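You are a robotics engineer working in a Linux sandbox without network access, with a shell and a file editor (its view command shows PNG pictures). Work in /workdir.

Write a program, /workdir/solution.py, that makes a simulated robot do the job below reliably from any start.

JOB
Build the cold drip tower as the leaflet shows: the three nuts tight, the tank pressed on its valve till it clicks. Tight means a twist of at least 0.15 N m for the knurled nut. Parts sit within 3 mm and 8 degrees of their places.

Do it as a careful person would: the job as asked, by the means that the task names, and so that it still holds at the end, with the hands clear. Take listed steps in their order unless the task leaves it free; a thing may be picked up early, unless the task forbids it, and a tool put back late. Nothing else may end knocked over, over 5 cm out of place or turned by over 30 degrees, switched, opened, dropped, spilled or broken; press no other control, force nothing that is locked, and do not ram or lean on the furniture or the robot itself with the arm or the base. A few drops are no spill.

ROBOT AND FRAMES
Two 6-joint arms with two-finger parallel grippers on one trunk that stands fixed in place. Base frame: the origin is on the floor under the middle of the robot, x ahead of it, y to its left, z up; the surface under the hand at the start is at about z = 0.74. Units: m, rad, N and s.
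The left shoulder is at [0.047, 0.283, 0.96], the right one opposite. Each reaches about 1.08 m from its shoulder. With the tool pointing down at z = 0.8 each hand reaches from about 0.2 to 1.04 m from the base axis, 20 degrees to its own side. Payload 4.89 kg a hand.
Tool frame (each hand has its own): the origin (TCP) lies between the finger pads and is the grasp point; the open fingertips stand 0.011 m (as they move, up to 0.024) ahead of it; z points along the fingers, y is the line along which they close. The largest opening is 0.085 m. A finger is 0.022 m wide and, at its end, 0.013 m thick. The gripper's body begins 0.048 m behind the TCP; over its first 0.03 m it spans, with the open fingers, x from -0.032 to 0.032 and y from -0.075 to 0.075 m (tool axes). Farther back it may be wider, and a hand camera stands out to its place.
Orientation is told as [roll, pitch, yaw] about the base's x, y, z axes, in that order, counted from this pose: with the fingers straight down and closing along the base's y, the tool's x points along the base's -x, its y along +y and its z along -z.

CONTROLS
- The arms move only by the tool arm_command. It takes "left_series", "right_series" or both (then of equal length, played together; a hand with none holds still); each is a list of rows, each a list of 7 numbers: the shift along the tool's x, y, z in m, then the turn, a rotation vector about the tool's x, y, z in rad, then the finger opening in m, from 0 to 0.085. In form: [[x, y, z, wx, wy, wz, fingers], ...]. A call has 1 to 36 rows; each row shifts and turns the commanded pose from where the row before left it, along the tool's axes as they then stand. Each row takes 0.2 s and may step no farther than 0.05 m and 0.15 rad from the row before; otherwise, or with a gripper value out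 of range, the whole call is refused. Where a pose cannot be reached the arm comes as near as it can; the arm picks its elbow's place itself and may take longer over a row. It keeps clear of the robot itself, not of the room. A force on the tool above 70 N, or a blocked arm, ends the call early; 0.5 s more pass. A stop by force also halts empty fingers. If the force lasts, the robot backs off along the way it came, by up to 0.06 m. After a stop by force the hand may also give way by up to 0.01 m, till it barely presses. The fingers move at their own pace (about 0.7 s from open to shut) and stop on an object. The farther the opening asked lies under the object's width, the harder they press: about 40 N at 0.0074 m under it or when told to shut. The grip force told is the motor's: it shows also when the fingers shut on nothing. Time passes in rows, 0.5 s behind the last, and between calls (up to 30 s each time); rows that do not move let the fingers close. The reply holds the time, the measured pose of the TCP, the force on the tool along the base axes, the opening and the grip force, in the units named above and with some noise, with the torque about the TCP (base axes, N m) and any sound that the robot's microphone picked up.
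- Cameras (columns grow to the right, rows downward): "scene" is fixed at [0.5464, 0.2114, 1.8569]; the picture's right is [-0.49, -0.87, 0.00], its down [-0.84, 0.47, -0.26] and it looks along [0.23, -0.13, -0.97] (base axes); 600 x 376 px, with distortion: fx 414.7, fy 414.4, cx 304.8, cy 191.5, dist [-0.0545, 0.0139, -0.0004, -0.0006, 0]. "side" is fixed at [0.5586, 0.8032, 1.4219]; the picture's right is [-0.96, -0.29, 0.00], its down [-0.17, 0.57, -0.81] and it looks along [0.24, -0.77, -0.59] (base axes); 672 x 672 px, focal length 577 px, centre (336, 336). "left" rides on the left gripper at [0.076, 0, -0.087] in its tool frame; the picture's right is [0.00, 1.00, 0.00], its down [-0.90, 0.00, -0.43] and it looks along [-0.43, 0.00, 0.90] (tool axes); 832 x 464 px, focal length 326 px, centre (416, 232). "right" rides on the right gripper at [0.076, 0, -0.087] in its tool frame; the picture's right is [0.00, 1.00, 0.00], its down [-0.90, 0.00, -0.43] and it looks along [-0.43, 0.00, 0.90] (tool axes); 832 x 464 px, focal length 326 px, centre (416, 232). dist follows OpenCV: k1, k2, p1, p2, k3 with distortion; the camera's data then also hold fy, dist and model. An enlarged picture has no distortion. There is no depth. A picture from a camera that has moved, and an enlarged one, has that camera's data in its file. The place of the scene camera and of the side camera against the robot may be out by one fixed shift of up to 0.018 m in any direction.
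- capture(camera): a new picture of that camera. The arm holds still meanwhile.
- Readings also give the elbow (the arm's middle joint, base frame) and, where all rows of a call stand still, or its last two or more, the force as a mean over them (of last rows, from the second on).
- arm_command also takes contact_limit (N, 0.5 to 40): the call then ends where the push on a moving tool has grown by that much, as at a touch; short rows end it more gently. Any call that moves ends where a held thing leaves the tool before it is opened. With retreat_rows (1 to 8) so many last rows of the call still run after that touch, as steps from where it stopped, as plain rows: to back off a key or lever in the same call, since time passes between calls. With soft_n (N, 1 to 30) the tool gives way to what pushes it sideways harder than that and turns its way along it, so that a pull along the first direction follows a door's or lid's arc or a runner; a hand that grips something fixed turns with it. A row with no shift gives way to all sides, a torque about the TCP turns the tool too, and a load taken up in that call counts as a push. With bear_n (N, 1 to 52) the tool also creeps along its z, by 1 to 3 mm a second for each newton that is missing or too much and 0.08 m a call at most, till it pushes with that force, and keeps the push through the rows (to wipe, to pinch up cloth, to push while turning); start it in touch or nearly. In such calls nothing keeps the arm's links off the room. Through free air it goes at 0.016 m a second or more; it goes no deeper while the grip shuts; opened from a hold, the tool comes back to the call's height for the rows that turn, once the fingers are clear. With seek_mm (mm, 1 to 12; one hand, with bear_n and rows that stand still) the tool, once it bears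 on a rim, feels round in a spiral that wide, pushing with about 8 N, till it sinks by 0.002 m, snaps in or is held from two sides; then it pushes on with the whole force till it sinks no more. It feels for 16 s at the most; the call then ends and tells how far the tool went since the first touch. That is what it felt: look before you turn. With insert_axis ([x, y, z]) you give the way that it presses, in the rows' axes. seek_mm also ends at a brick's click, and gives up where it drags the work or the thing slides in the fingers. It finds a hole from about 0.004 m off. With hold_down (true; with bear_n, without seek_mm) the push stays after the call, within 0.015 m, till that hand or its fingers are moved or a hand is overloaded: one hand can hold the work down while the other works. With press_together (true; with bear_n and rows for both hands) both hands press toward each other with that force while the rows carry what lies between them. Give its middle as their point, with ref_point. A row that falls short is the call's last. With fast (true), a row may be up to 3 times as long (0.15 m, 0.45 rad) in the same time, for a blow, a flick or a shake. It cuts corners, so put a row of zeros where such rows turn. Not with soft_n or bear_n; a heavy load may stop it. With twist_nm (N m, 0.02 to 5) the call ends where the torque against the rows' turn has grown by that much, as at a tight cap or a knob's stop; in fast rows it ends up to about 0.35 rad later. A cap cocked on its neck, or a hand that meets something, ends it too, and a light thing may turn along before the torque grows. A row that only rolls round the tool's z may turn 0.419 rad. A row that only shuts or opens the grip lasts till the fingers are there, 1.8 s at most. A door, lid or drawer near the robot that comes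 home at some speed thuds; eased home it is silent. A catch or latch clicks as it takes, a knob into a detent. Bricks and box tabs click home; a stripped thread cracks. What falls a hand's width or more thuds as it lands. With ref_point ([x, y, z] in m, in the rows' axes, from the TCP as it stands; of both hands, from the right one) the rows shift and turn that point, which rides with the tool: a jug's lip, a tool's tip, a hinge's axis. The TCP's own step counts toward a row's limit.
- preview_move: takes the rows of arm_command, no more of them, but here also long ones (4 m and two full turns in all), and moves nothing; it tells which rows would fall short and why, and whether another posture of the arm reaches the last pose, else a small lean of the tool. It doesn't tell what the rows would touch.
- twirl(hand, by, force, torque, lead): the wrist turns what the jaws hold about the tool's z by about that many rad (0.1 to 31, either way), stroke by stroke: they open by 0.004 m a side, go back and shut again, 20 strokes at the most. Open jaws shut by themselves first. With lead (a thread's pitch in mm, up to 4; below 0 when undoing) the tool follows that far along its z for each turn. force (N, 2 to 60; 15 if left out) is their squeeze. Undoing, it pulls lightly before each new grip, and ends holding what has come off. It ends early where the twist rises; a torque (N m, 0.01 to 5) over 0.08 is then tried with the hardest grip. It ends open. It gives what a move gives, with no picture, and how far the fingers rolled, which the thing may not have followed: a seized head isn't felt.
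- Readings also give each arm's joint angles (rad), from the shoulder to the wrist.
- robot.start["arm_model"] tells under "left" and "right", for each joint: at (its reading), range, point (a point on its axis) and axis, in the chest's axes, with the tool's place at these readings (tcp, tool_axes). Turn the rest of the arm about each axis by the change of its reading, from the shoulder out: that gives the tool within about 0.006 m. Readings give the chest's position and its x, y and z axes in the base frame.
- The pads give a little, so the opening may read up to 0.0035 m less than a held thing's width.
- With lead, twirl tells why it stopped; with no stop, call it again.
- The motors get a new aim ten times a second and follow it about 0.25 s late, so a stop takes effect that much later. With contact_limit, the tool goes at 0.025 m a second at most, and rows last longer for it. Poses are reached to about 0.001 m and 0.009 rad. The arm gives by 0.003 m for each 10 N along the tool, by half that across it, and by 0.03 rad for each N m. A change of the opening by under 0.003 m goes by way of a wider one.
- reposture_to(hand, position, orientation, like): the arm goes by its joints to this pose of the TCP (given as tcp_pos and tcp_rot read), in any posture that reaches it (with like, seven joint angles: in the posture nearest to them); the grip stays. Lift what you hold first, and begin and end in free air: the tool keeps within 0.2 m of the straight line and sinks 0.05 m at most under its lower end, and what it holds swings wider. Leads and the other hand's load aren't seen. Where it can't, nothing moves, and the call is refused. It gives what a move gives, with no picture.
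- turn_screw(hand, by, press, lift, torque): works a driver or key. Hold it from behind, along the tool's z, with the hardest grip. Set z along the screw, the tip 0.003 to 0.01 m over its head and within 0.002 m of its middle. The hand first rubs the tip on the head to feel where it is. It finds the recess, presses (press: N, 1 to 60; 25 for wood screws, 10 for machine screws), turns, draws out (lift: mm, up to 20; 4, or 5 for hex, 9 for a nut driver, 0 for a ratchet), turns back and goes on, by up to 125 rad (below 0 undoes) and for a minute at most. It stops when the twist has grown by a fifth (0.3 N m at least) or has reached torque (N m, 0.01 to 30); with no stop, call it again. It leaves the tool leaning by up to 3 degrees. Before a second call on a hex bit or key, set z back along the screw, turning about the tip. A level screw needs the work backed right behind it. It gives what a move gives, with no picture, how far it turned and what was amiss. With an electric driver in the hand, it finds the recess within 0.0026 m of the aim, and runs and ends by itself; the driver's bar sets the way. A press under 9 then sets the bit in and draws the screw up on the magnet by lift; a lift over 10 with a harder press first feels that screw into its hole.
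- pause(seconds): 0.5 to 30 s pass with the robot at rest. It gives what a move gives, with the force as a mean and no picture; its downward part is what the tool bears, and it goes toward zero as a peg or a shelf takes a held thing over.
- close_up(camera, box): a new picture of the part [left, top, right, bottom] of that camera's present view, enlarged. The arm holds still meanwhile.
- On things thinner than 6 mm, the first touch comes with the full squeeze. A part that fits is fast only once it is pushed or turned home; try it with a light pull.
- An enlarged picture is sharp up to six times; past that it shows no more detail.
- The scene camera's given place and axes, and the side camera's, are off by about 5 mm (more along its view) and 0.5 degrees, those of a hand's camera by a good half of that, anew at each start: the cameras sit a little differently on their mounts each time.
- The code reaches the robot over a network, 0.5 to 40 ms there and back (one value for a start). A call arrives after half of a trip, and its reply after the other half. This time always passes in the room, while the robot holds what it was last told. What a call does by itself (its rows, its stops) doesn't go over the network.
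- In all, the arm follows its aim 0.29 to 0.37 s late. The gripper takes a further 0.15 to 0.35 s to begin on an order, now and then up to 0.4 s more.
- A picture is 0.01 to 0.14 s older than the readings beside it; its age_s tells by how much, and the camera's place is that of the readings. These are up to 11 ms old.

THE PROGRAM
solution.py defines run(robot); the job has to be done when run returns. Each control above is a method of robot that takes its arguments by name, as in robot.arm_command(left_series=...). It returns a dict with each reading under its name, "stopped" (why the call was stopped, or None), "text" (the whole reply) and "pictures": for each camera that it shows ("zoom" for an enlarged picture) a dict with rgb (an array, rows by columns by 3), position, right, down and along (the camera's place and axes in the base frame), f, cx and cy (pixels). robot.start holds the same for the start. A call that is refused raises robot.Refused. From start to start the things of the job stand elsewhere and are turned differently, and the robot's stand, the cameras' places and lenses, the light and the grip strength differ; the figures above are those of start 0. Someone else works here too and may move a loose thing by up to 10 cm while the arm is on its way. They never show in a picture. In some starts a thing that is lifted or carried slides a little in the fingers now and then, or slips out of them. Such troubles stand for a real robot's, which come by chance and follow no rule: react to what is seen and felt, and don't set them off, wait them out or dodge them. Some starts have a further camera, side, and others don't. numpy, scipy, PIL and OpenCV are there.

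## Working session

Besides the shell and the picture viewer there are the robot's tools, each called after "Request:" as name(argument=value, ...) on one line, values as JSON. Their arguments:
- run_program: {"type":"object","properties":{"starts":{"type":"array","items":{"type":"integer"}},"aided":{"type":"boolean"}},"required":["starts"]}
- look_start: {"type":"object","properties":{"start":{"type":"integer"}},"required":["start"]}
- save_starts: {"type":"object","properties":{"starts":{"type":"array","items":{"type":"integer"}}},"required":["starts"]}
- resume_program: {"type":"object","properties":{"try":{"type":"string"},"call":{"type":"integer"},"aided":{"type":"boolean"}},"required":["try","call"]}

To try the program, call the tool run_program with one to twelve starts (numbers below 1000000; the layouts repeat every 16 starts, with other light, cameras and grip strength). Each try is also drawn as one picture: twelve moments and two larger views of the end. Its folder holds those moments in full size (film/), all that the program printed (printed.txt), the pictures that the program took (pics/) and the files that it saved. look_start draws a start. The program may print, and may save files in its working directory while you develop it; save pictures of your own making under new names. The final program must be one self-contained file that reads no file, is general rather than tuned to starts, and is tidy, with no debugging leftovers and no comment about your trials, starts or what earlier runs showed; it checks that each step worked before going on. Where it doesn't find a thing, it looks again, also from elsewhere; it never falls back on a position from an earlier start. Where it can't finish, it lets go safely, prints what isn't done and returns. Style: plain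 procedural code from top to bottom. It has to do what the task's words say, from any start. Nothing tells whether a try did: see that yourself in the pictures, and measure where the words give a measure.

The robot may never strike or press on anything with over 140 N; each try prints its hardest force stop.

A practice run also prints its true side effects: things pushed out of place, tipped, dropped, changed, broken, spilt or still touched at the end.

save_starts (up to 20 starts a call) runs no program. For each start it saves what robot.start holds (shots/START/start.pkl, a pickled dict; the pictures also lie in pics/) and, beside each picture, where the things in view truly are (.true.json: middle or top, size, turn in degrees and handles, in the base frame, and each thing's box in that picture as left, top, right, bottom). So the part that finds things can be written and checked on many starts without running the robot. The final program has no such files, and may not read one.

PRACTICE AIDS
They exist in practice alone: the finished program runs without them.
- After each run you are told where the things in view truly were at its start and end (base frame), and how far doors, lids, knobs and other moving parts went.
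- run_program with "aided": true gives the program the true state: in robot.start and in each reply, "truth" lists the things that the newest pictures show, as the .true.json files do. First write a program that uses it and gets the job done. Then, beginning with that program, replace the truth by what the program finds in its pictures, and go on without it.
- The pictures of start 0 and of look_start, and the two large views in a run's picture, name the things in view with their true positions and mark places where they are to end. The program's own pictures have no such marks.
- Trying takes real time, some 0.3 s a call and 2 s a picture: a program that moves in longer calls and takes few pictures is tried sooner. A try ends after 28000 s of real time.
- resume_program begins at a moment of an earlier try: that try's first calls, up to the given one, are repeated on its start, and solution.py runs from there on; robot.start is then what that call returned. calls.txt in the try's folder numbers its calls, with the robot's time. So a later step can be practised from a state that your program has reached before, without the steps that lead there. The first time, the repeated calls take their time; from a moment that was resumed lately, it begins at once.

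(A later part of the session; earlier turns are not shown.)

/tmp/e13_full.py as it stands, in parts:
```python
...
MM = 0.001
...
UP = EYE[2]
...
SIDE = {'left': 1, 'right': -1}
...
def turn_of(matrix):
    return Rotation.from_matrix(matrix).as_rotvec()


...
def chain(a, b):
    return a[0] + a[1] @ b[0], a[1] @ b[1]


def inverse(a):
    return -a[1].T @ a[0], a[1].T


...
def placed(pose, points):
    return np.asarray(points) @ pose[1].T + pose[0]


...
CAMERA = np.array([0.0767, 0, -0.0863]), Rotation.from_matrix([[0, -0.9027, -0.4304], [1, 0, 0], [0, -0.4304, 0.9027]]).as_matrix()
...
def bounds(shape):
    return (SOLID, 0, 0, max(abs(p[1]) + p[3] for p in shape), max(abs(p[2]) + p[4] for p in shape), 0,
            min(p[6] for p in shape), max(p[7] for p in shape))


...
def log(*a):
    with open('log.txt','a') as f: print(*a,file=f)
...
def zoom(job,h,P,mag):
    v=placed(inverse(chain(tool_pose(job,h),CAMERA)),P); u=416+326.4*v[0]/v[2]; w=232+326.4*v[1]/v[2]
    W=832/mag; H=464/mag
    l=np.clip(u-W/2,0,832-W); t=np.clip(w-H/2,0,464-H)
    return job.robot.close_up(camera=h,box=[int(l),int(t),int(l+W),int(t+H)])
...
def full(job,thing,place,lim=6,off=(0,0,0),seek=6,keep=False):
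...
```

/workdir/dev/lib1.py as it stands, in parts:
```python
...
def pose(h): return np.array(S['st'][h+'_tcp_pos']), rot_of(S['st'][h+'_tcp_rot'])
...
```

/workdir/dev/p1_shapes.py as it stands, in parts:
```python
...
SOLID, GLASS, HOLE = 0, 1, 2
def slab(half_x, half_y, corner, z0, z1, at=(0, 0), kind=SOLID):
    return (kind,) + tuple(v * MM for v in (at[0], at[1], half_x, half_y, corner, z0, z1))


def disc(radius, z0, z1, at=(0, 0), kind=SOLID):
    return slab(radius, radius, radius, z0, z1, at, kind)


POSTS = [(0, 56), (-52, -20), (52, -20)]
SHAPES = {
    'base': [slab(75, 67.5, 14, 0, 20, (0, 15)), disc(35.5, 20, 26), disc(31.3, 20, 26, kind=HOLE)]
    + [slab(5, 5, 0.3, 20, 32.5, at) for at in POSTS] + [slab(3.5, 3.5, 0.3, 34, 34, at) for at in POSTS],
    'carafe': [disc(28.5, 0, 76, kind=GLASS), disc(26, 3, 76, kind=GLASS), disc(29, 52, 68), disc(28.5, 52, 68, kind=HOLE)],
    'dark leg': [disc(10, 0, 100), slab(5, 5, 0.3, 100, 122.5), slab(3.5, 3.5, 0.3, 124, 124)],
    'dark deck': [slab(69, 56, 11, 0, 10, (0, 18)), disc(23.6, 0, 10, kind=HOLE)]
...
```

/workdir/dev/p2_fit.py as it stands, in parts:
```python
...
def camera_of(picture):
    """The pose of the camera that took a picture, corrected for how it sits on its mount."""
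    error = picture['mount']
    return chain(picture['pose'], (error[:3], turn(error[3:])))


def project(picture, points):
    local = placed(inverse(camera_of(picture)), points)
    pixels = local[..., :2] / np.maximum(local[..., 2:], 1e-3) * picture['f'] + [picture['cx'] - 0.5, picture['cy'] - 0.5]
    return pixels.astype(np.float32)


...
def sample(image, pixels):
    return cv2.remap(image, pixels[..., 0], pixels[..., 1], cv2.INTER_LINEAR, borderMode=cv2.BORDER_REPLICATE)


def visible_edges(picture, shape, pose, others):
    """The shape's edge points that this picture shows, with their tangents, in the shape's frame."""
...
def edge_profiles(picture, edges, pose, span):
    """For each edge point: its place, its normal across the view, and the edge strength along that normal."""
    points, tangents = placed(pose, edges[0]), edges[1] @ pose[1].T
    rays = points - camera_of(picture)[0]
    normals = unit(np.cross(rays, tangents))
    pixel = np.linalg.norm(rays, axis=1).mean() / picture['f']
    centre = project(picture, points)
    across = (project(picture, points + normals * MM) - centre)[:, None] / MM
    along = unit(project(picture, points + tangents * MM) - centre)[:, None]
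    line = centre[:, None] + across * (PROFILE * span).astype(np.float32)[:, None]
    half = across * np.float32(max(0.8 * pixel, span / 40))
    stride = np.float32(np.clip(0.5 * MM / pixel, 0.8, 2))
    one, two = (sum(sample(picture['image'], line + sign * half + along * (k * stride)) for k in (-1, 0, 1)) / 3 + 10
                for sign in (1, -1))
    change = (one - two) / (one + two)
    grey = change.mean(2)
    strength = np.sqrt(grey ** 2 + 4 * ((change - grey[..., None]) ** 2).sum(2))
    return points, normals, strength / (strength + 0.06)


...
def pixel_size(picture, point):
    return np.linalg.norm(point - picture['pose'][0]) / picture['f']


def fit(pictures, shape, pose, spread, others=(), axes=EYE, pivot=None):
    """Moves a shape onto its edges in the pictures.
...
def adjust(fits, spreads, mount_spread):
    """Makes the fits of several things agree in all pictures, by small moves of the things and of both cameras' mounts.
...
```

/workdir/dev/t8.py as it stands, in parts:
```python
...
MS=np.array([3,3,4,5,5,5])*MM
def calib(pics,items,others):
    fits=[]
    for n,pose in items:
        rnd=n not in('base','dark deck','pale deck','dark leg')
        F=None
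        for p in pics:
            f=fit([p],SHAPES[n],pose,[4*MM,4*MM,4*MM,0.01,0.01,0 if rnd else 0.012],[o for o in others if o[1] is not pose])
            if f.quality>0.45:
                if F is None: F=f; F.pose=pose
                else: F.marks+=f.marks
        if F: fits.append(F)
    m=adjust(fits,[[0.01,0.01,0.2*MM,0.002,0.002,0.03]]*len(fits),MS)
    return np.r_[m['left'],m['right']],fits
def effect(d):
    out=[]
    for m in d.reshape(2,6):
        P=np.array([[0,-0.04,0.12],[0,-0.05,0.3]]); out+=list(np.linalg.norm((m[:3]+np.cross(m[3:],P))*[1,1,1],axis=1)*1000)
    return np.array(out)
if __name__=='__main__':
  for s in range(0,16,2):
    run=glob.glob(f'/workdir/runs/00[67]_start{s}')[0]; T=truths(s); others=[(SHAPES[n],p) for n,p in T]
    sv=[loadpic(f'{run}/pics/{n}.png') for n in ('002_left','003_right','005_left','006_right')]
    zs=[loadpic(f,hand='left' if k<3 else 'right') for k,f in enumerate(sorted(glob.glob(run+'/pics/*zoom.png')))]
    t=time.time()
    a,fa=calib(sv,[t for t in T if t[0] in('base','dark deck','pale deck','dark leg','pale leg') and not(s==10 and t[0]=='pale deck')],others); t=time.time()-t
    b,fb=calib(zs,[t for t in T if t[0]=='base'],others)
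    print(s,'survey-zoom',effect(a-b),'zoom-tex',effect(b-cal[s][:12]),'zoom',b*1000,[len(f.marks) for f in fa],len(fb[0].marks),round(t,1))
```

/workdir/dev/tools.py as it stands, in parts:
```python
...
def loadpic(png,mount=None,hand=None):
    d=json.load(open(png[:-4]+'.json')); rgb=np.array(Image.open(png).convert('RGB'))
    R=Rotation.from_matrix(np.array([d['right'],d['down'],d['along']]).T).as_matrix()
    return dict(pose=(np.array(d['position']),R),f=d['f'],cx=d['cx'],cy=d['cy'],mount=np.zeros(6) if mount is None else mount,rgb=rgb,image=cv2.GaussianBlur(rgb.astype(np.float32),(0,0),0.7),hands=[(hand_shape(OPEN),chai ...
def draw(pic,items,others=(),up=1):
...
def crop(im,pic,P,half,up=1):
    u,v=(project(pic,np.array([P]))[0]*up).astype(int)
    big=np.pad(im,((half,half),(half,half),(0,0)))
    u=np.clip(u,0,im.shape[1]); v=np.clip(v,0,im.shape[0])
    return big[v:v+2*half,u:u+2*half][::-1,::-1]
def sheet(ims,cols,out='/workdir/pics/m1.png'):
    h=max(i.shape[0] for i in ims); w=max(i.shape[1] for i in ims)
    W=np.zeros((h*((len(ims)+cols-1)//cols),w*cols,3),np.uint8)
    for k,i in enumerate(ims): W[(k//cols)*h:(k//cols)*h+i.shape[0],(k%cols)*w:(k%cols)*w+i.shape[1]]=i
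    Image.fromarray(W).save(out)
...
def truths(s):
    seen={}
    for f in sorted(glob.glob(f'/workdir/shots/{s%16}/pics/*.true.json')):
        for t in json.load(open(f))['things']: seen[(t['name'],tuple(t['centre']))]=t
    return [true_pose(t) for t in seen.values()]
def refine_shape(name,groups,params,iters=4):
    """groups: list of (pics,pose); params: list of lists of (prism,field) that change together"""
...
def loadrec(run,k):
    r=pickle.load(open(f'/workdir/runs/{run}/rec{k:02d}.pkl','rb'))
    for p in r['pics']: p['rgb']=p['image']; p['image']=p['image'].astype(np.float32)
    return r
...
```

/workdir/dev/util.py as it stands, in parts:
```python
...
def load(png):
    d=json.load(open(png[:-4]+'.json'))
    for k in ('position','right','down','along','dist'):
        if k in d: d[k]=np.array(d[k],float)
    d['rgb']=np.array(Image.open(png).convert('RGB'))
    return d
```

View /workdir/pics/m1.png

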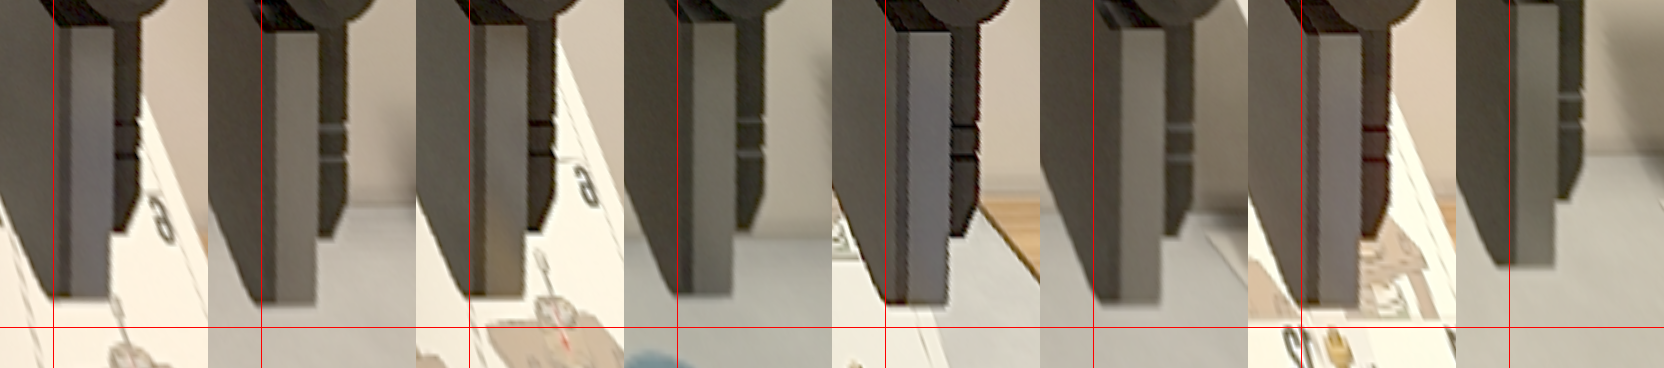

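```bash
cd /workdir; cat > dev/t9.py <<'E'
exec(open('/workdir/dev/t8.py').read().split("if __name__")[0])
out=pickle.load(open('/workdir/dev/cal2.pkl','rb'))
def peak(v,x,c,w=2.0,sign=1):
    g=sign*np.gradient(ndimage.gaussian_filter1d(v,2)); m=np.abs(x-c)<w; return x[m][g[m].argmax()]
R=[]
for s in range(16):
    run=glob.glob(f'/workdir/runs/00[67]_start{s}')[0]
    for h,n in ((0,'002_left'),(1,'003_right')):
        p=loadpic(f'{run}/pics/{n}.png',out[s][0][6*h:6*h+6]); tool=chain(p['pose'],inverse(CAMERA)); row=[]
        for sd in (1,-1):
            y=np.arange(36,62,0.05); z=np.arange(-34,16,0.05); ys,zs=np.meshgrid(y*MM*sd,z*MM)
            im=np.log(sample(p['image'],project(p,placed(tool,np.stack([np.full(ys.shape,0.011),ys,zs],-1)))).mean(2)+10)
            v=im[(z>-22)&(z<-8)].mean(0); yo=peak(v,y,50,2.5,-1); yi=peak(v,y,yo-5,1,1)
            v=im[:,(y>yi+1)&(y<yo-1)].mean(1); zt=peak(v,z,-26.5,5,1); zb=peak(v,z,zt+34,1.5,1)
            row+=[yi,yo,zt,zb]
        R.append(row)
R=np.array(R); print(R[:,[1,5,2,6]].T); print(np.median(R,0).round(2).tolist(),np.median(np.abs(R-np.median(R,0)),0).round(2).tolist())
print(np.mean([v[0] for v in out.values()],0)*1000,np.std([v[0] for v in out.values()],0)*1000)
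E
python3 dev/t9.py; cat dev/e7.py | head -40
```

```text
[[ 50.2  49.8  49.8  51.2  49.9  49.7  49.6  50.   49.9  50.   49.9  50.6  50.8  50.3  50.2  50.7  50.1  50.2  50.   50.2  50.8  51.6  50.1  49.7  50.2  48.7  50.1  50.4  50.3  50.1  50.6  50.2]
 [ 50.4  50.9  50.4  50.2  50.1  50.2  50.1  49.8  50.   49.9  50.8  50.5  49.8  50.   50.5  50.1  50.3  50.   50.8  50.5  49.9  49.7  50.5  50.3  50.8  48.4  51.   50.   50.6  51.   50.7  50. ]
 [-26.9 -26.  -26.8 -25.9 -27.  -27.  -27.5 -26.6 -27.  -27.3 -26.1 -26.  -26.9 -26.6 -26.4 -25.9 -26.8 -27.3 -26.5 -26.3 -26.1 -26.6 -27.2 -27.2 -26.  -29.7 -26.6 -26.3 -26.5 -26.4 -26.2 -26.8]
 [-26.7 -25.9 -26.5 -26.  -26.9 -27.  -27.  -26.2 -26.9 -27.2 -26.3 -26.  -27.  -29.8 -26.3 -26.3 -26.7 -27.3 -26.7 -26.1 -26.5 -26.6 -27.4 -27.2 -25.8 -29.5 -26.2 -26.  -26.5 -26.3 -26.  -26.7]]
[44.72, 50.17, -26.6, 7.8, 44.95, 50.27, -26.55, 7.77] [0.25, 0.22, 0.35, 0.35, 0.3, 0.27, 0.42, 0.52]
[ 0.2 -0.3 -2.1 -3.3 -0.2 -0.4 -0.1  0.1 -0.4 -4.1  0.5 -0.1] [1.4 1.6 3.9 2.8 3.1 3.1 2.4 2.1 3.8 2.  2.7 2.2]
def run(robot):
    job=begin(robot); h='left'
    deck=named(job,'pale deck')[0]
    go(job,'right',view_pose([0.72,0.33,0.78],1.9,0.8,0.36))
    for depth,edge,d,tilt in ((4,74,(0,1),0.785),(5,74,(0,1),0.785),(6,74,(0,1),0.785),(5,69,(1,0),0.785),(5,38,(0,-1),0.785)):
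        rc=np.sqrt(8.2**2-depth**2); d=np.array(d,float); w=(edge-rc)*MM
        op=w+2*(rc-3.7)*MM
        best=None
        for flip in (0,np.pi):
          for sg in (-1,1):
            g=chain(deck.pose,pinch(d*(edge+rc)/2*MM,np.arctan2(d[1],d[0])-np.pi/2+flip,sg*tilt,(10-depth)*MM,w))
            room,spare=clearance(job,h,postures_of(h,[g]),hand_balls(op),skip=[deck])
            sc=min(room[0],0.02)*10+min(spare[0],0.05)+0.02*(sg<0)
            if best is None or sc>best[0]: best=sc,g,(flip,sg)
        g=best[1]; log('=====',depth,edge,best[0],best[2])
        job.gap[h]=op
        go(job,h,shifted(g,UP*0.04))
        p=tell(job,'pale deck',(h,)); g=chain(p,chain(inverse(deck.pose),g)); deck.pose=p
        straight(job,h,shifted(g,UP*0.008),stride=0.01,rest=1); settle(job,h,shifted(g,UP*0.008))
        straight(job,h,shifted(job.aim[h],-UP*0.008),stride=0.001,contact_limit=3); brief(job,h,'down'); log('  at',np.round((tool_pose(job,h)[0]-g[0])*1000,1))
        zoom(job,h,p[0],3)
        grip(job,h,w-0.01); brief(job,h,'grip')
        straight(job,h,shifted(job.aim[h],UP*0.02),stride=0.003,rest=2); brief(job,h,'lift'); tell(job,'pale deck',(h,)); zoom(job,'right',p[0]+[0,0,0.02],3)
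        a=job.aim[h]
        for k in range(2):
            straight(job,h,shifted(a,[-0.03,0,0.0]),stride=0.03); straight(job,h,a,stride=0.03)
        job.reply=robot.pause(seconds=20); brief(job,h,'wait'); tell(job,'pale deck',(h,))
        straight(job,h,shifted(job.aim[h],-UP*0.022),stride=0.002,contact_limit=4); brief(job,h,'down')
        grip(job,h,op); straight(job,h,shifted(job.aim[h],UP*0.04),stride=0.005); deck.pose=tell(job,'pale deck',(h,))
```

```bash
cd /workdir; cat >> dev/t8.py <<'E'
E
python3 - <<'E'
s=open('/workdir/dev/t8.py').read()
s=s.replace("def calib(pics,items,others):\n    fits=[]","""PADS=[slab(0.01,2.68,0.005,-26.6,7.8,(11,47.53*sd),GLASS) for sd in (1,-1)]
def padfit(p):
    tool=chain(p['pose'],inverse(CAMERA))
    f=fit([dict(p,hands=[])],PADS,tool,[3*MM,3*MM,4*MM,5e-3,5e-3,5e-3],axes=camera_of(p)[1],pivot=camera_of(p)[0]); f.pose=tool
    return f
def calib(pics,items,others,pads=()):
    fits=[]""")
s=s.replace("m=adjust(fits,[[0.01,0.01,0.2*MM,0.002,0.002,0.03]]*len(fits),MS)","m=adjust(fits+list(pads),[[0.01,0.01,0.2*MM,0.002,0.002,0.03]]*len(fits)+[np.zeros(6)]*len(pads),MS)")
s=s.split("if __name__")[0]+'''if __name__=='__main__':
  A=[];B=[];out={}
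  for s in range(16):
    run=glob.glob(f'/workdir/runs/00[67]_start{s}')[0]; T=truths(s); others=[(SHAPES[n],p) for n,p in T]
    sv=[loadpic(f'{run}/pics/{n}.png') for n in ('002_left','003_right','005_left','006_right')]
    zs=[loadpic(f,hand='left' if k<3 else 'right') for k,f in enumerate(sorted(glob.glob(run+'/pics/*zoom.png')))]
    pads=[padfit(p) for p in sv]
    a,fa=calib(sv,[t for t in T if t[0] in('base','dark deck','pale deck','dark leg') and not(s==10 and t[0]=='pale deck')],others,pads)
    b,fb=calib(zs,[t for t in T if t[0]=='base'],others,pads)
    c,_=calib([],[],[],pads)
    print(s,'survey-zoom',effect(a-b),'pads-zoom',effect(c-b),np.round([f.quality*10 for f in pads],0),(fb[0].pose[0]-[t for t in T if t[0]=='base'][0][1][0])*1000); A.append(a); B.append(b); out[s]=b,fb[0].pose
  for X in (A,B): print(np.mean(X,0)*1000,np.std(X,0)*1000)
  pickle.dump(out,open('/workdir/dev/cal2.pkl','wb'))
'''
open('/workdir/dev/t8.py','w').write(s)
E
python3 dev/t8.py
```

```text
0 survey-zoom [0.3 1.  0.4 1.1] pads-zoom [0.4 1.2 0.3 0.8] [10. 10. 10. 10.] [-1.1  0.1 -0.3]
1 survey-zoom [0.3 1.1 0.4 1.3] pads-zoom [0.1 0.4 0.3 0.8] [10. 10. 10.  9.] [0.8 0.6 0.1]
2 survey-zoom [0.4 1.6 0.4 1.4] pads-zoom [0.5 1.5 0.3 0.9] [10. 10. 10. 10.] [ 0.7  0.1 -0.1]
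3 survey-zoom [0.5 1.8 0.7 1.7] pads-zoom [0.4 1.4 0.6 1.7] [10. 10. 10. 10.] [0.2 0.4 0.1]
4 survey-zoom [0.3 1.4 0.4 1.2] pads-zoom [0.2 0.5 0.2 0.9] [10. 10. 10.  9.] [ 1.5 -0.2  0.1]
5 survey-zoom [1.7 1.8 0.3 1.1] pads-zoom [7.7 8.4 0.3 1.1] [ 7. 10.  9. 10.] [ 0.3  0.6 -0.1]
6 survey-zoom [0.2 1.1 0.5 1.2] pads-zoom [0.5 1.8 0.3 0.8] [10. 10. 10. 10.] [-0.4  0.9 -0.2]
7 survey-zoom [0.5 1.8 0.6 1.9] pads-zoom [0.4 1.3 0.2 0.7] [10. 10. 10. 10.] [ 0.6 -0.4 -0.1]
8 survey-zoom [0.4 1.5 0.3 1.3] pads-zoom [0.2 0.6 0.2 1.3] [10.  9. 10. 10.] [-0.1 -0.3 -0.1]
9 survey-zoom [0.3 1.3 0.5 1.3] pads-zoom [0.3 1.3 0.4 1.1] [10. 10. 10. 10.] [-1.4  0.6 -0.3]
10 survey-zoom [0.3 1.1 0.2 1. ] pads-zoom [0.3 1.1 0.  0.5] [10. 10. 10. 10.] [-0.5 -0.6 -0.2]
11 survey-zoom [0.3 1.1 0.6 1.7] pads-zoom [0.1 0.8 0.4 1.2] [10. 10. 10. 10.] [1.1 0.1 0.1]
12 survey-zoom [0.5 1.7 0.9 3.2] pads-zoom [0.3 0.8 1.  3.5] [10. 10. 10. 10.] [-1.3 -0.1 -0.3]
13 survey-zoom [0.3 1.2 0.6 1.5] pads-zoom [0.3 1.1 0.4 1.2] [ 9. 10. 10. 10.] [-0.2  0.6 -0. ]
14 survey-zoom [0.4 1.1 0.3 0.9] pads-zoom [0.3 1.1 0.2 0.8] [10. 10. 10. 10.] [-0.5 -0.6 -0.2]
15 survey-zoom [0.2 1.2 0.3 0.8] pads-zoom [0.  0.2 0.2 0.8] [ 9. 10.  9. 10.] [-0.8 -0.  -0.2]
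[ 0.4  0.2 -2.   2.4  0.   0.6  0.1  0.5 -0.6  1.7 -0.8  0.2] [1.7 1.8 3.8 3.5 3.2 3.6 2.3 1.7 3.8 1.9 2.8 2. ]
[ 0.3 -0.3 -2.1 -3.1 -0.7 -1.  -0.1 -0.1 -0.4 -4.5  0.7 -0.2] [1.6 1.7 4.  2.9 2.7 3.4 2.3 1.6 3.8 3.  2.8 2. ]
```

```bash
cd /workdir; python3 - <<'E'
s=open('dev/p2_fit.py').read()
s=s.replace("change = (one - two) / (one + two)","change = (one - two) / ndimage.uniform_filter1d(one + two, 1 + 2 * int(200 * pixel / span), axis=1)")
open('dev/p2_fit.py','w').write(s)
E
python3 dev/t8.py | cut -c1-120
```

```text
0 survey-zoom [0.2 0.9 0.4 1. ] pads-zoom [0.3 0.9 0.2 0.5] [10. 10. 10. 10.] [-1.1  0.1 -0.2]
1 survey-zoom [0.2 1.  0.5 1.3] pads-zoom [0.1 0.2 0.2 0.5] [10. 10. 10. 10.] [0.7 0.6 0.2]
2 survey-zoom [0.4 1.5 0.3 1.2] pads-zoom [0.4 1.1 0.2 0.5] [10. 10. 10. 10.] [ 0.6  0.1 -0.1]
3 survey-zoom [0.4 1.8 0.6 1.6] pads-zoom [0.3 0.9 0.5 1.4] [10. 10. 10. 10.] [0.1 0.5 0.2]
4 survey-zoom [0.3 1.5 0.3 1.2] pads-zoom [0.1 0.4 0.1 0.7] [10. 10. 10. 10.] [ 1.5 -0.2  0.1]
5 survey-zoom [1.3 1.5 0.2 1.1] pads-zoom [7.2 7.9 0.3 0.8] [ 8. 10.  8. 10.] [ 0.3  0.6 -0.1]
6 survey-zoom [0.3 1.1 0.4 1.1] pads-zoom [0.3 1.3 0.2 0.6] [10. 10. 10. 10.] [-0.5  0.9 -0.2]
7 survey-zoom [0.4 1.7 0.5 1.7] pads-zoom [0.3 0.9 0.1 0.5] [10. 10. 10. 10.] [ 0.5 -0.4 -0.1]
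8 survey-zoom [0.4 1.5 0.3 1.3] pads-zoom [0.1 0.4 0.2 1. ] [10. 10. 10. 10.] [-0.1 -0.3 -0.1]
9 survey-zoom [0.2 1.1 0.4 1.2] pads-zoom [0.2 0.9 0.3 0.8] [10. 10. 10. 10.] [-1.4  0.6 -0.2]
10 survey-zoom [0.3 1.1 0.2 1. ] pads-zoom [0.2 0.8 0.1 0.4] [10. 10. 10. 10.] [-0.5 -0.6 -0.1]
11 survey-zoom [0.3 1.1 0.6 1.7] pads-zoom [0.  0.5 0.4 0.9] [10. 10. 10. 10.] [1.1 0.1 0.1]
12 survey-zoom [0.4 1.6 0.9 3.1] pads-zoom [0.1 0.4 0.9 3.3] [10. 10. 10. 10.] [-1.3 -0.1 -0.3]
13 survey-zoom [0.3 1.1 0.5 1.5] pads-zoom [0.3 0.9 0.3 1. ] [10. 10. 10. 10.] [-0.2  0.6  0. ]
14 survey-zoom [0.3 1.  0.3 0.9] pads-zoom [0.1 0.7 0.2 0.6] [10. 10. 10. 10.] [-0.5 -0.6 -0.2]
15 survey-zoom [0.1 1.1 0.2 0.8] pads-zoom [0.1 0.4 0.2 0.6] [10. 10. 10. 10.] [-0.8  0.  -0.2]
[ 0.4  0.2 -2.   2.5 -0.2  0.2  0.1  0.6 -0.6  1.5 -0.8  0. ] [1.7 1.8 3.8 3.6 3.1 3.6 2.3 1.7 3.8 1.9 2.7 2. ]
[ 0.3 -0.3 -2.1 -3.  -0.6 -0.9 -0.1 -0.  -0.5 -4.4  0.7 -0.2] [1.6 1.7 3.9 2.9 2.7 3.4 2.3 1.6 3.8 3.  2.8 2. ]
```

```bash
cd /workdir; cat > dev/t9.py <<'E'
exec(open('/workdir/dev/t8.py').read().split("if __name__")[0])
out=pickle.load(open('/workdir/dev/cal2.pkl','rb'))
ims=[]
for s,k in ((2,1),(12,4)):
    run=glob.glob(f'/workdir/runs/00[67]_start{s}')[0]
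    p=loadpic(sorted(glob.glob(run+'/pics/*zoom.png'))[k],out[s][0][6*(k//3):6*(k//3)+6])
    ims.append(crop(draw(p,[(SHAPES['base'],out[s][1])],up=2),p,placed(out[s][1],[0,0.015,0.015]),420,2))
sheet(ims,2)
E
python3 dev/t9.py
```

```text
(no output)
```

View /workdir/pics/m1.png

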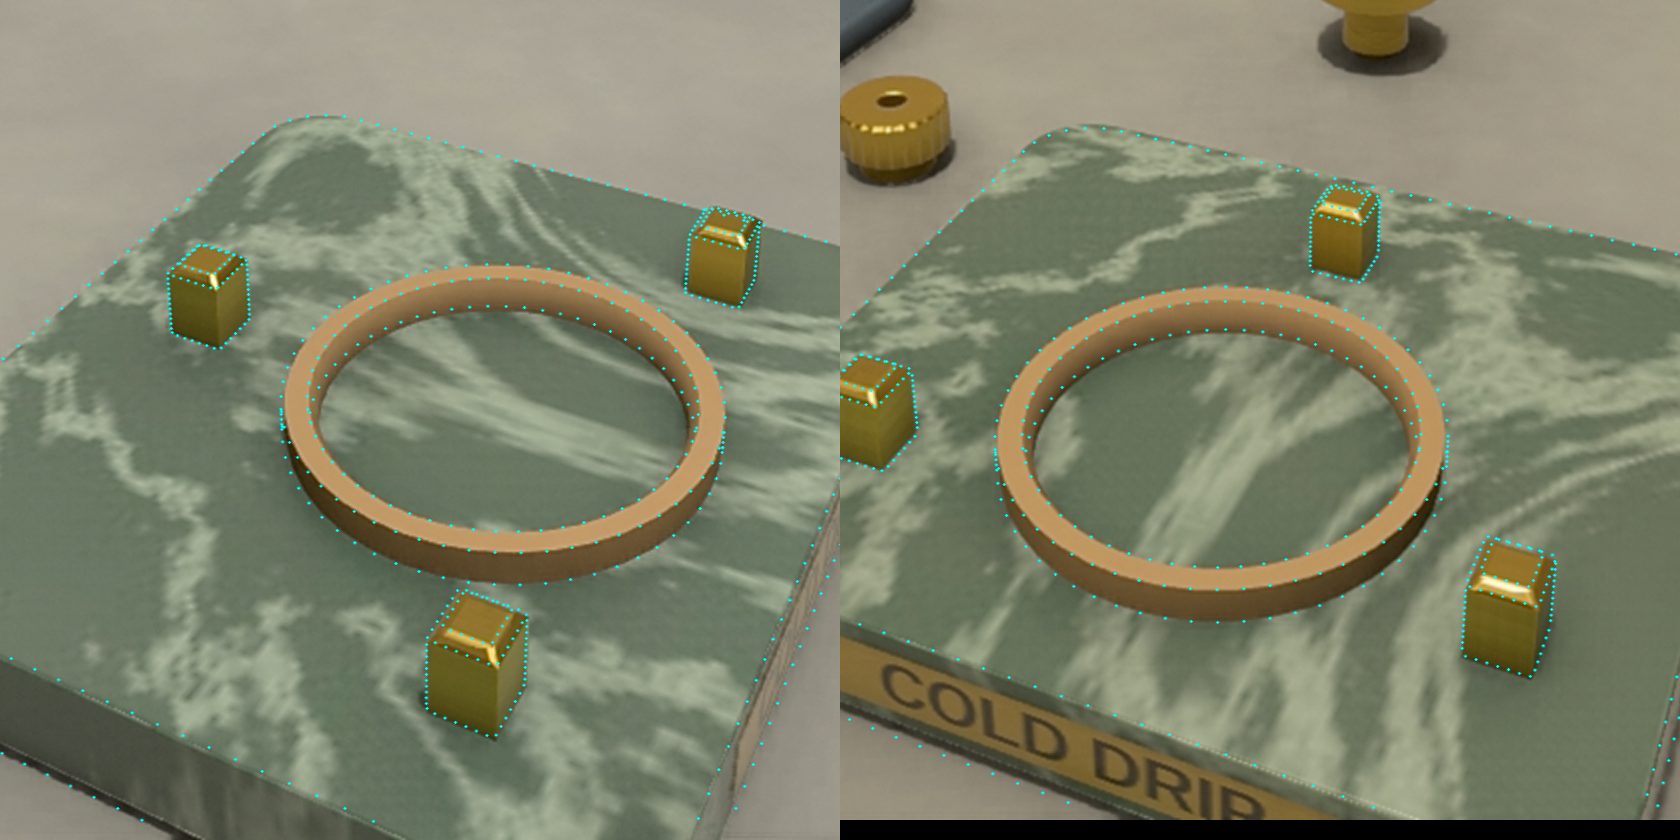

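```bash
cd /workdir; sed -i "s/'base': \[slab(75, 67.5, 14, 0, 20, (0, 15)), disc(35.5, 20, 26), disc(31.3, 20, 26, kind=HOLE)\]/'base': [slab(75, 67.5, 14, 2.5, 20, (0, 15)), disc(35.2, 20, 26), disc(31, 20, 26, kind=HOLE)]/" dev/p1_shapes.py
cat > dev/t10.py <<'E'
exec(open('/workdir/dev/t8.py').read().split("if __name__")[0])
np.set_printoptions(precision=2,suppress=True,linewidth=200)
G=[]
for s in range(16):
    if s in(5,12): continue
    run=glob.glob(f'/workdir/runs/00[67]_start{s}')[0]; T=truths(s); others=[(SHAPES[n],p) for n,p in T]
    m,_=calib([],[],[],[padfit(loadpic(f'{run}/pics/{n}.png')) for n in ('002_left','003_right')])
    zs=[loadpic(f,m[6*(k//3):6*(k//3)+6],hand='left' if k<3 else 'right') for k,f in enumerate(sorted(glob.glob(run+'/pics/*zoom.png')))]
    pose=[t for t in T if t[0]=='base'][0][1]
    f=fit(zs,SHAPES['base'],pose,[2*MM,2*MM,1*MM,0,0,0.02]); print(s,round(f.quality,2),(f.pose[0]-pose[0])*1000)
    G.append((zs,f.pose))
refine_shape('base',G,[[(0,'r')],[(0,'z0')],[(1,'r')],[(2,'r')],[(1,'z1'),(2,'z1')],[(k,'r') for k in (3,4,5)],[(k,'z1') for k in (3,4,5)],[(k,'r') for k in (6,7,8)],[(k,'z1') for k in (6,7,8)],[(0,'y')],[(3,'y'),(6,'y')],[(k,'y') for k in (4,5,7,8)],[(k,'x') for k in (4,5,7,8)]])
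E
python3 dev/t10.py
```

```text
0 0.69 [-1.56  0.17 -0.77]
1 0.71 [ 0.61  0.4  -0.1 ]
2 0.66 [ 0.28  0.18 -0.73]
3 0.59 [ 0.39  0.53 -1.15]
4 0.69 [ 1.13  0.08 -0.33]
6 0.69 [-0.95  0.99 -1.16]
7 0.67 [ 0.53 -0.51 -0.77]
8 0.63 [-0.43 -0.08 -0.71]
9 0.65 [-1.38  0.83 -1.38]
10 0.57 [-0.36 -0.54 -0.91]
11 0.64 [ 1.05  0.15 -0.49]
13 0.63 [-0.17  0.32 -1.11]
14 0.62 [-0.5  -0.58 -0.83]
15 0.63 [-0.89 -0.11 -0.33]
base pose [0.82 0.03 0.74]
    0 [ 0.   15.51 75.24 67.74 14.24  2.04 20.  ]
    0 [ 0.    0.   35.21 35.21 35.21 20.   26.37]
    2 [ 0.    0.   31.03 31.03 31.03 20.   26.37]
    0 [ 0.   56.41  4.92  4.92  0.3  20.   32.73]
    0 [-52.37 -20.14   4.92   4.92   0.3   20.    32.73]
    0 [ 52.37 -20.14   4.92   4.92   0.3   20.    32.73]
    0 [ 0.   56.41  3.65  3.65  0.3  34.   34.37]
    0 [-52.37 -20.14   3.65   3.65   0.3   34.    34.37]
    0 [ 52.37 -20.14   3.65   3.65   0.3   34.    34.37]
```

```bash
cd /workdir; python3 - <<'E'
s=open('dev/p1_shapes.py').read()
s=s.replace("slab(75, 67.5, 14, 2.5, 20, (0, 15)), disc(35.2, 20, 26), disc(31, 20, 26, kind=HOLE)","slab(75, 67.5, 14, 2, 20, (0, 15.5)), disc(35.1, 20, 26.2), disc(30.9, 20, 26.2, kind=HOLE)")
s=s.replace("slab(5, 5, 0.3, 20, 32.5, at)","slab(4.9, 4.9, 0.3, 20, 32.6, at)")
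s=s.replace("POSTS = [(0, 56), (-52, -20), (52, -20)]","POSTS = [(0, 56.1), (-52.1, -20), (52.1, -20)]")
open('dev/p1_shapes.py','w').write(s)
E
cat > dev/t9.py <<'E'
exec(open('/workdir/dev/t8.py').read().split("if __name__")[0])
np.set_printoptions(precision=2,suppress=True,linewidth=200)
D=[];B=[];Z=[]
for s in range(16):
    if s in(5,12,10): continue
    run=glob.glob(f'/workdir/runs/00[67]_start{s}')[0]; T=truths(s); others=[(SHAPES[n],p) for n,p in T]
    zs=[loadpic(f,hand='left' if k<3 else 'right') for k,f in enumerate(sorted(glob.glob(run+'/pics/*zoom.png')))]
    b,fb=calib(zs,[t for t in T if t[0]=='base'],others); B.append(b); Z.append(fb[0].pose[0][2])
    for h,n in ((0,'002_left'),(1,'003_right')):
        p=loadpic(f'{run}/pics/{n}.png',b[6*h:6*h+6]); tool=chain(p['pose'],inverse(CAMERA)); p['hands']=[]
        f=fit([p],PADS,tool,[2*MM,2*MM,2*MM,0,0,0]); D.append(np.r_[chain(inverse(tool),f.pose)[0]*1000,f.quality])
D=np.array(D); print(np.median(D,0),D.std(0)); print(np.mean(B,0)*1000,np.std(B,0)*1000,np.mean(Z))
E
python3 dev/t9.py
```

```text
[-0.29 -0.16  0.62  1.  ] [0.27 0.35 0.24 0.01]
[ 0.01 -0.24 -0.35 -1.69  0.56 -0.63 -0.38  0.06  0.61 -2.87  0.13 -0.31] [1.67 1.84 3.34 2.41 3.34 3.65 2.47 1.59 3.75 1.72 3.4  2.08] 0.7398317138467655
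```

```bash
cd /workdir; sed -i 's/PADS=\[slab(0.01,2.68,0.005,-26.6,7.8,(11,47.53\*sd),GLASS)/PADS=[slab(0.01,2.68,0.005,-26.2,8.2,(10.8,47.53*sd),GLASS)/' dev/t8.py
cat > dev/t10.py <<'E'
exec(open('/workdir/dev/t8.py').read().split("if __name__")[0])
np.set_printoptions(precision=2,suppress=True,linewidth=200)
G={};ims={}
for run in sorted(glob.glob('/workdir/runs/019_*')):
    recs=sorted(glob.glob(run+'/rec*.pkl'))
    if not recs: continue
    pf=[padfit(loadpic(f'{run}/pics/000_{n}.png')) for n in SIDE]
    m,_=calib([],[],[],pf); row=[]
    for k in range(1,len(recs)+1):
        r=loadrec(run.split('/')[-1],k); n=r['name']
        if r['tag']!='over': continue
        for p in r['pics']: p['mount']=m[:6] if p['hand']=='left' else m[6:]
        pose=r['things'][r['index']][1]
        others=[(SHAPES[t[0]],t[1]) for j,t in enumerate(r['things']) if j!=r['index'] and np.linalg.norm(t[1][0][:2]-pose[0][:2])<0.2]
        rnd=n not in('base','dark deck','pale deck','dark leg')
        f=fit(r['pics'],SHAPES[n],pose,[1.5*MM,1.5*MM,1.5*MM,0.03,0.03,0 if rnd else 0.02],others,pivot=r['tools'][r['pics'][0]['hand']][0])
        row.append((n,round(f.quality,2),((f.pose[0]-pose[0])*1000).round(1).tolist(),np.degrees(turn_of(f.pose[1]@pose[1].T)).round(1).tolist()))
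        G.setdefault(n,[]).append((r['pics'],f.pose,others,f.quality))
    print(run[-8:],[round(f.quality,2) for f in pf]); 
    for x in row: print('   ',*x)
pickle.dump(G,open('/tmp/G.pkl','wb'))
E
python3 dev/t10.py | sed 's/np.float64//' | cut -c1-90
```

```text
start112 [(1.0), np.float64(1.0)]
    carafe 0.52 [0.8, -1.4, 0.6] [-0.5, -0.8, 0.0]
    dark leg 0.91 [0.9, -0.7, -3.8] [0.1, -0.1, -0.0]
    dark leg 0.97 [-0.3, -0.9, -0.9] [-0.0, -0.0, -0.0]
    dark leg 0.94 [0.6, -0.5, 0.4] [-0.1, -0.2, -0.0]
    dark deck 0.71 [-1.4, -1.8, 0.1] [-0.1, -0.0, -1.3]
    cup 0.42 [1.8, -2.8, 1.0] [-1.3, -1.4, 0.0]
    sieve 0.75 [-0.8, -0.1, -2.2] [-0.3, -0.4, 0.0]
_start16 [(0.99), np.float64(0.99)]
    pale leg 0.61 [-0.9, 0.4, -1.2] [-0.1, 0.1, 0.0]
    pale leg 0.97 [-0.7, 0.0, 0.4] [-0.1, 0.1, -0.0]
    pale leg 0.95 [-0.4, -0.3, 0.8] [-0.1, 0.1, -0.0]
    pale deck 0.86 [-0.9, -1.0, 0.2] [-0.0, 0.1, -0.1]
_start32 [(1.0), np.float64(1.0)]
    pale leg 0.96 [-1.0, -0.1, -0.3] [-0.3, 0.7, 0.0]
    pale leg 0.94 [-0.9, -0.4, -0.4] [0.2, 0.7, -0.0]
    pale leg 0.98 [-0.4, -1.2, -0.3] [-0.2, 0.5, 0.0]
    pale deck 0.72 [-2.1, 0.0, -0.5] [-0.1, 0.1, 1.2]
_start48 [(1.0), np.float64(0.76)]
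    pale leg 0.8 [0.7, 0.8, 0.7] [-0.3, -0.8, 0.0]
    pale leg 0.69 [-0.0, -0.4, 0.6] [-0.4, 0.4, 0.0]
    pale leg 0.74 [0.5, -0.0, 0.1] [-0.0, -0.2, 0.0]
    pale deck 0.68 [-3.7, 0.6, 0.3] [0.0, 0.0, 2.3]
    nut 0.72 [2.9, -0.6, -4.0] [-0.9, -0.4, -0.0]
    nut 0.7 [2.4, -0.1, -0.8] [-0.1, -1.5, 0.0]
    valve 0.65 [-1.1, -0.1, 0.7] [0.1, -0.6, -0.0]
    tank 0.42 [1.0, 0.3, -1.1] [0.5, 0.5, 0.0]
    lid 0.53 [-2.2, 1.4, -1.2] [2.3, 0.4, -0.0]
_start64 [(1.0), np.float64(1.0)]
    carafe 0.47 [0.6, 1.9, 0.4] [1.2, -0.8, -0.0]
    dark leg 0.88 [1.0, 0.9, 0.5] [0.0, -0.1, -0.0]
    dark leg 0.81 [0.2, 0.7, -0.0] [0.2, -0.1, -0.0]
    dark leg 0.84 [0.2, 0.5, 0.3] [-0.1, -0.1, -0.1]
    dark deck 0.7 [-2.9, -0.8, -0.1] [-0.2, -0.0, -2.1]
    cup 0.56 [3.4, -2.0, 1.1] [-2.6, -3.3, -0.0]
    sieve 0.67 [-7.2, 2.2, 1.9] [1.7, 4.9, 0.0]
_start80 [(0.96), np.float64(0.97)]
    carafe 0.36 [1.0, -1.7, -0.3] [-1.8, -0.7, 0.0]
    dark leg 0.89 [1.4, -0.5, 0.0] [0.1, 0.2, -0.1]
    dark leg 0.94 [-0.1, -0.2, -2.6] [0.0, 0.4, -0.0]
    dark leg 0.94 [0.6, -0.8, -0.7] [-0.1, 0.2, 0.1]
    dark deck 0.83 [-1.6, -2.0, 0.1] [0.2, -0.0, -0.7]
_start96 [(1.0), np.float64(0.97)]
    carafe 0.51 [-0.5, -0.5, 0.8] [0.1, -0.8, 0.0]
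    dark leg 0.89 [0.7, -0.5, 0.1] [-0.1, -0.0, -0.0]
    dark leg 0.89 [-0.4, -0.4, 0.3] [-0.2, 0.1, -0.0]
    dark leg 0.9 [0.5, -0.1, 0.8] [-0.3, -0.5, -0.1]
    dark deck 0.83 [-0.1, -0.1, 0.5] [0.2, -0.1, 0.4]
```

```bash
cd /workdir; cat > dev/t11.py <<'E'
exec(open('/workdir/dev/t8.py').read().split("if __name__")[0])
np.set_printoptions(precision=2,suppress=True,linewidth=200)
G=pickle.load(open('/tmp/G.pkl','rb'))
def cr(p,items,P,half_mm,out=410):
    P=np.array(P); u,v=project(p,P[None])[0]; h=half_mm*MM/pixel_size(p,P); k=out/(2*h)
    M=np.array([[-1/k,0,u+h],[0,-1/k,v+h]])
    im=cv2.warpAffine((255*(p['rgb']/255.)**0.6).astype(np.uint8),M,(out,out),flags=cv2.INTER_CUBIC|cv2.WARP_INVERSE_MAP)
    for shape,pose in items:
        for a,b in (np.array([u+h,v+h])-project(p,placed(pose,visible_edges(p,shape,pose,[])[0])))*k:
            cv2.circle(im,(int(a*16),int(b*16)),16,(0,255,255),-1,cv2.LINE_AA,4)
    return im
if __name__=='__main__':
    ims=[]
    for n,k,h in (('carafe',0,48),('cup',1,45),('sieve',0,35),('valve',0,28),('tank',0,48),('lid',0,36),('nut',1,16),('pale deck',0,85)):
        pics,pose,_,_=G[n][k]
        ims.append(cr(pics[1],[(SHAPES[n],pose)],pose[0]+UP*bounds(SHAPES[n])[7]/2,h))
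    sheet(ims,4)
E
python3 dev/t11.py
```

```text
(no output)
```

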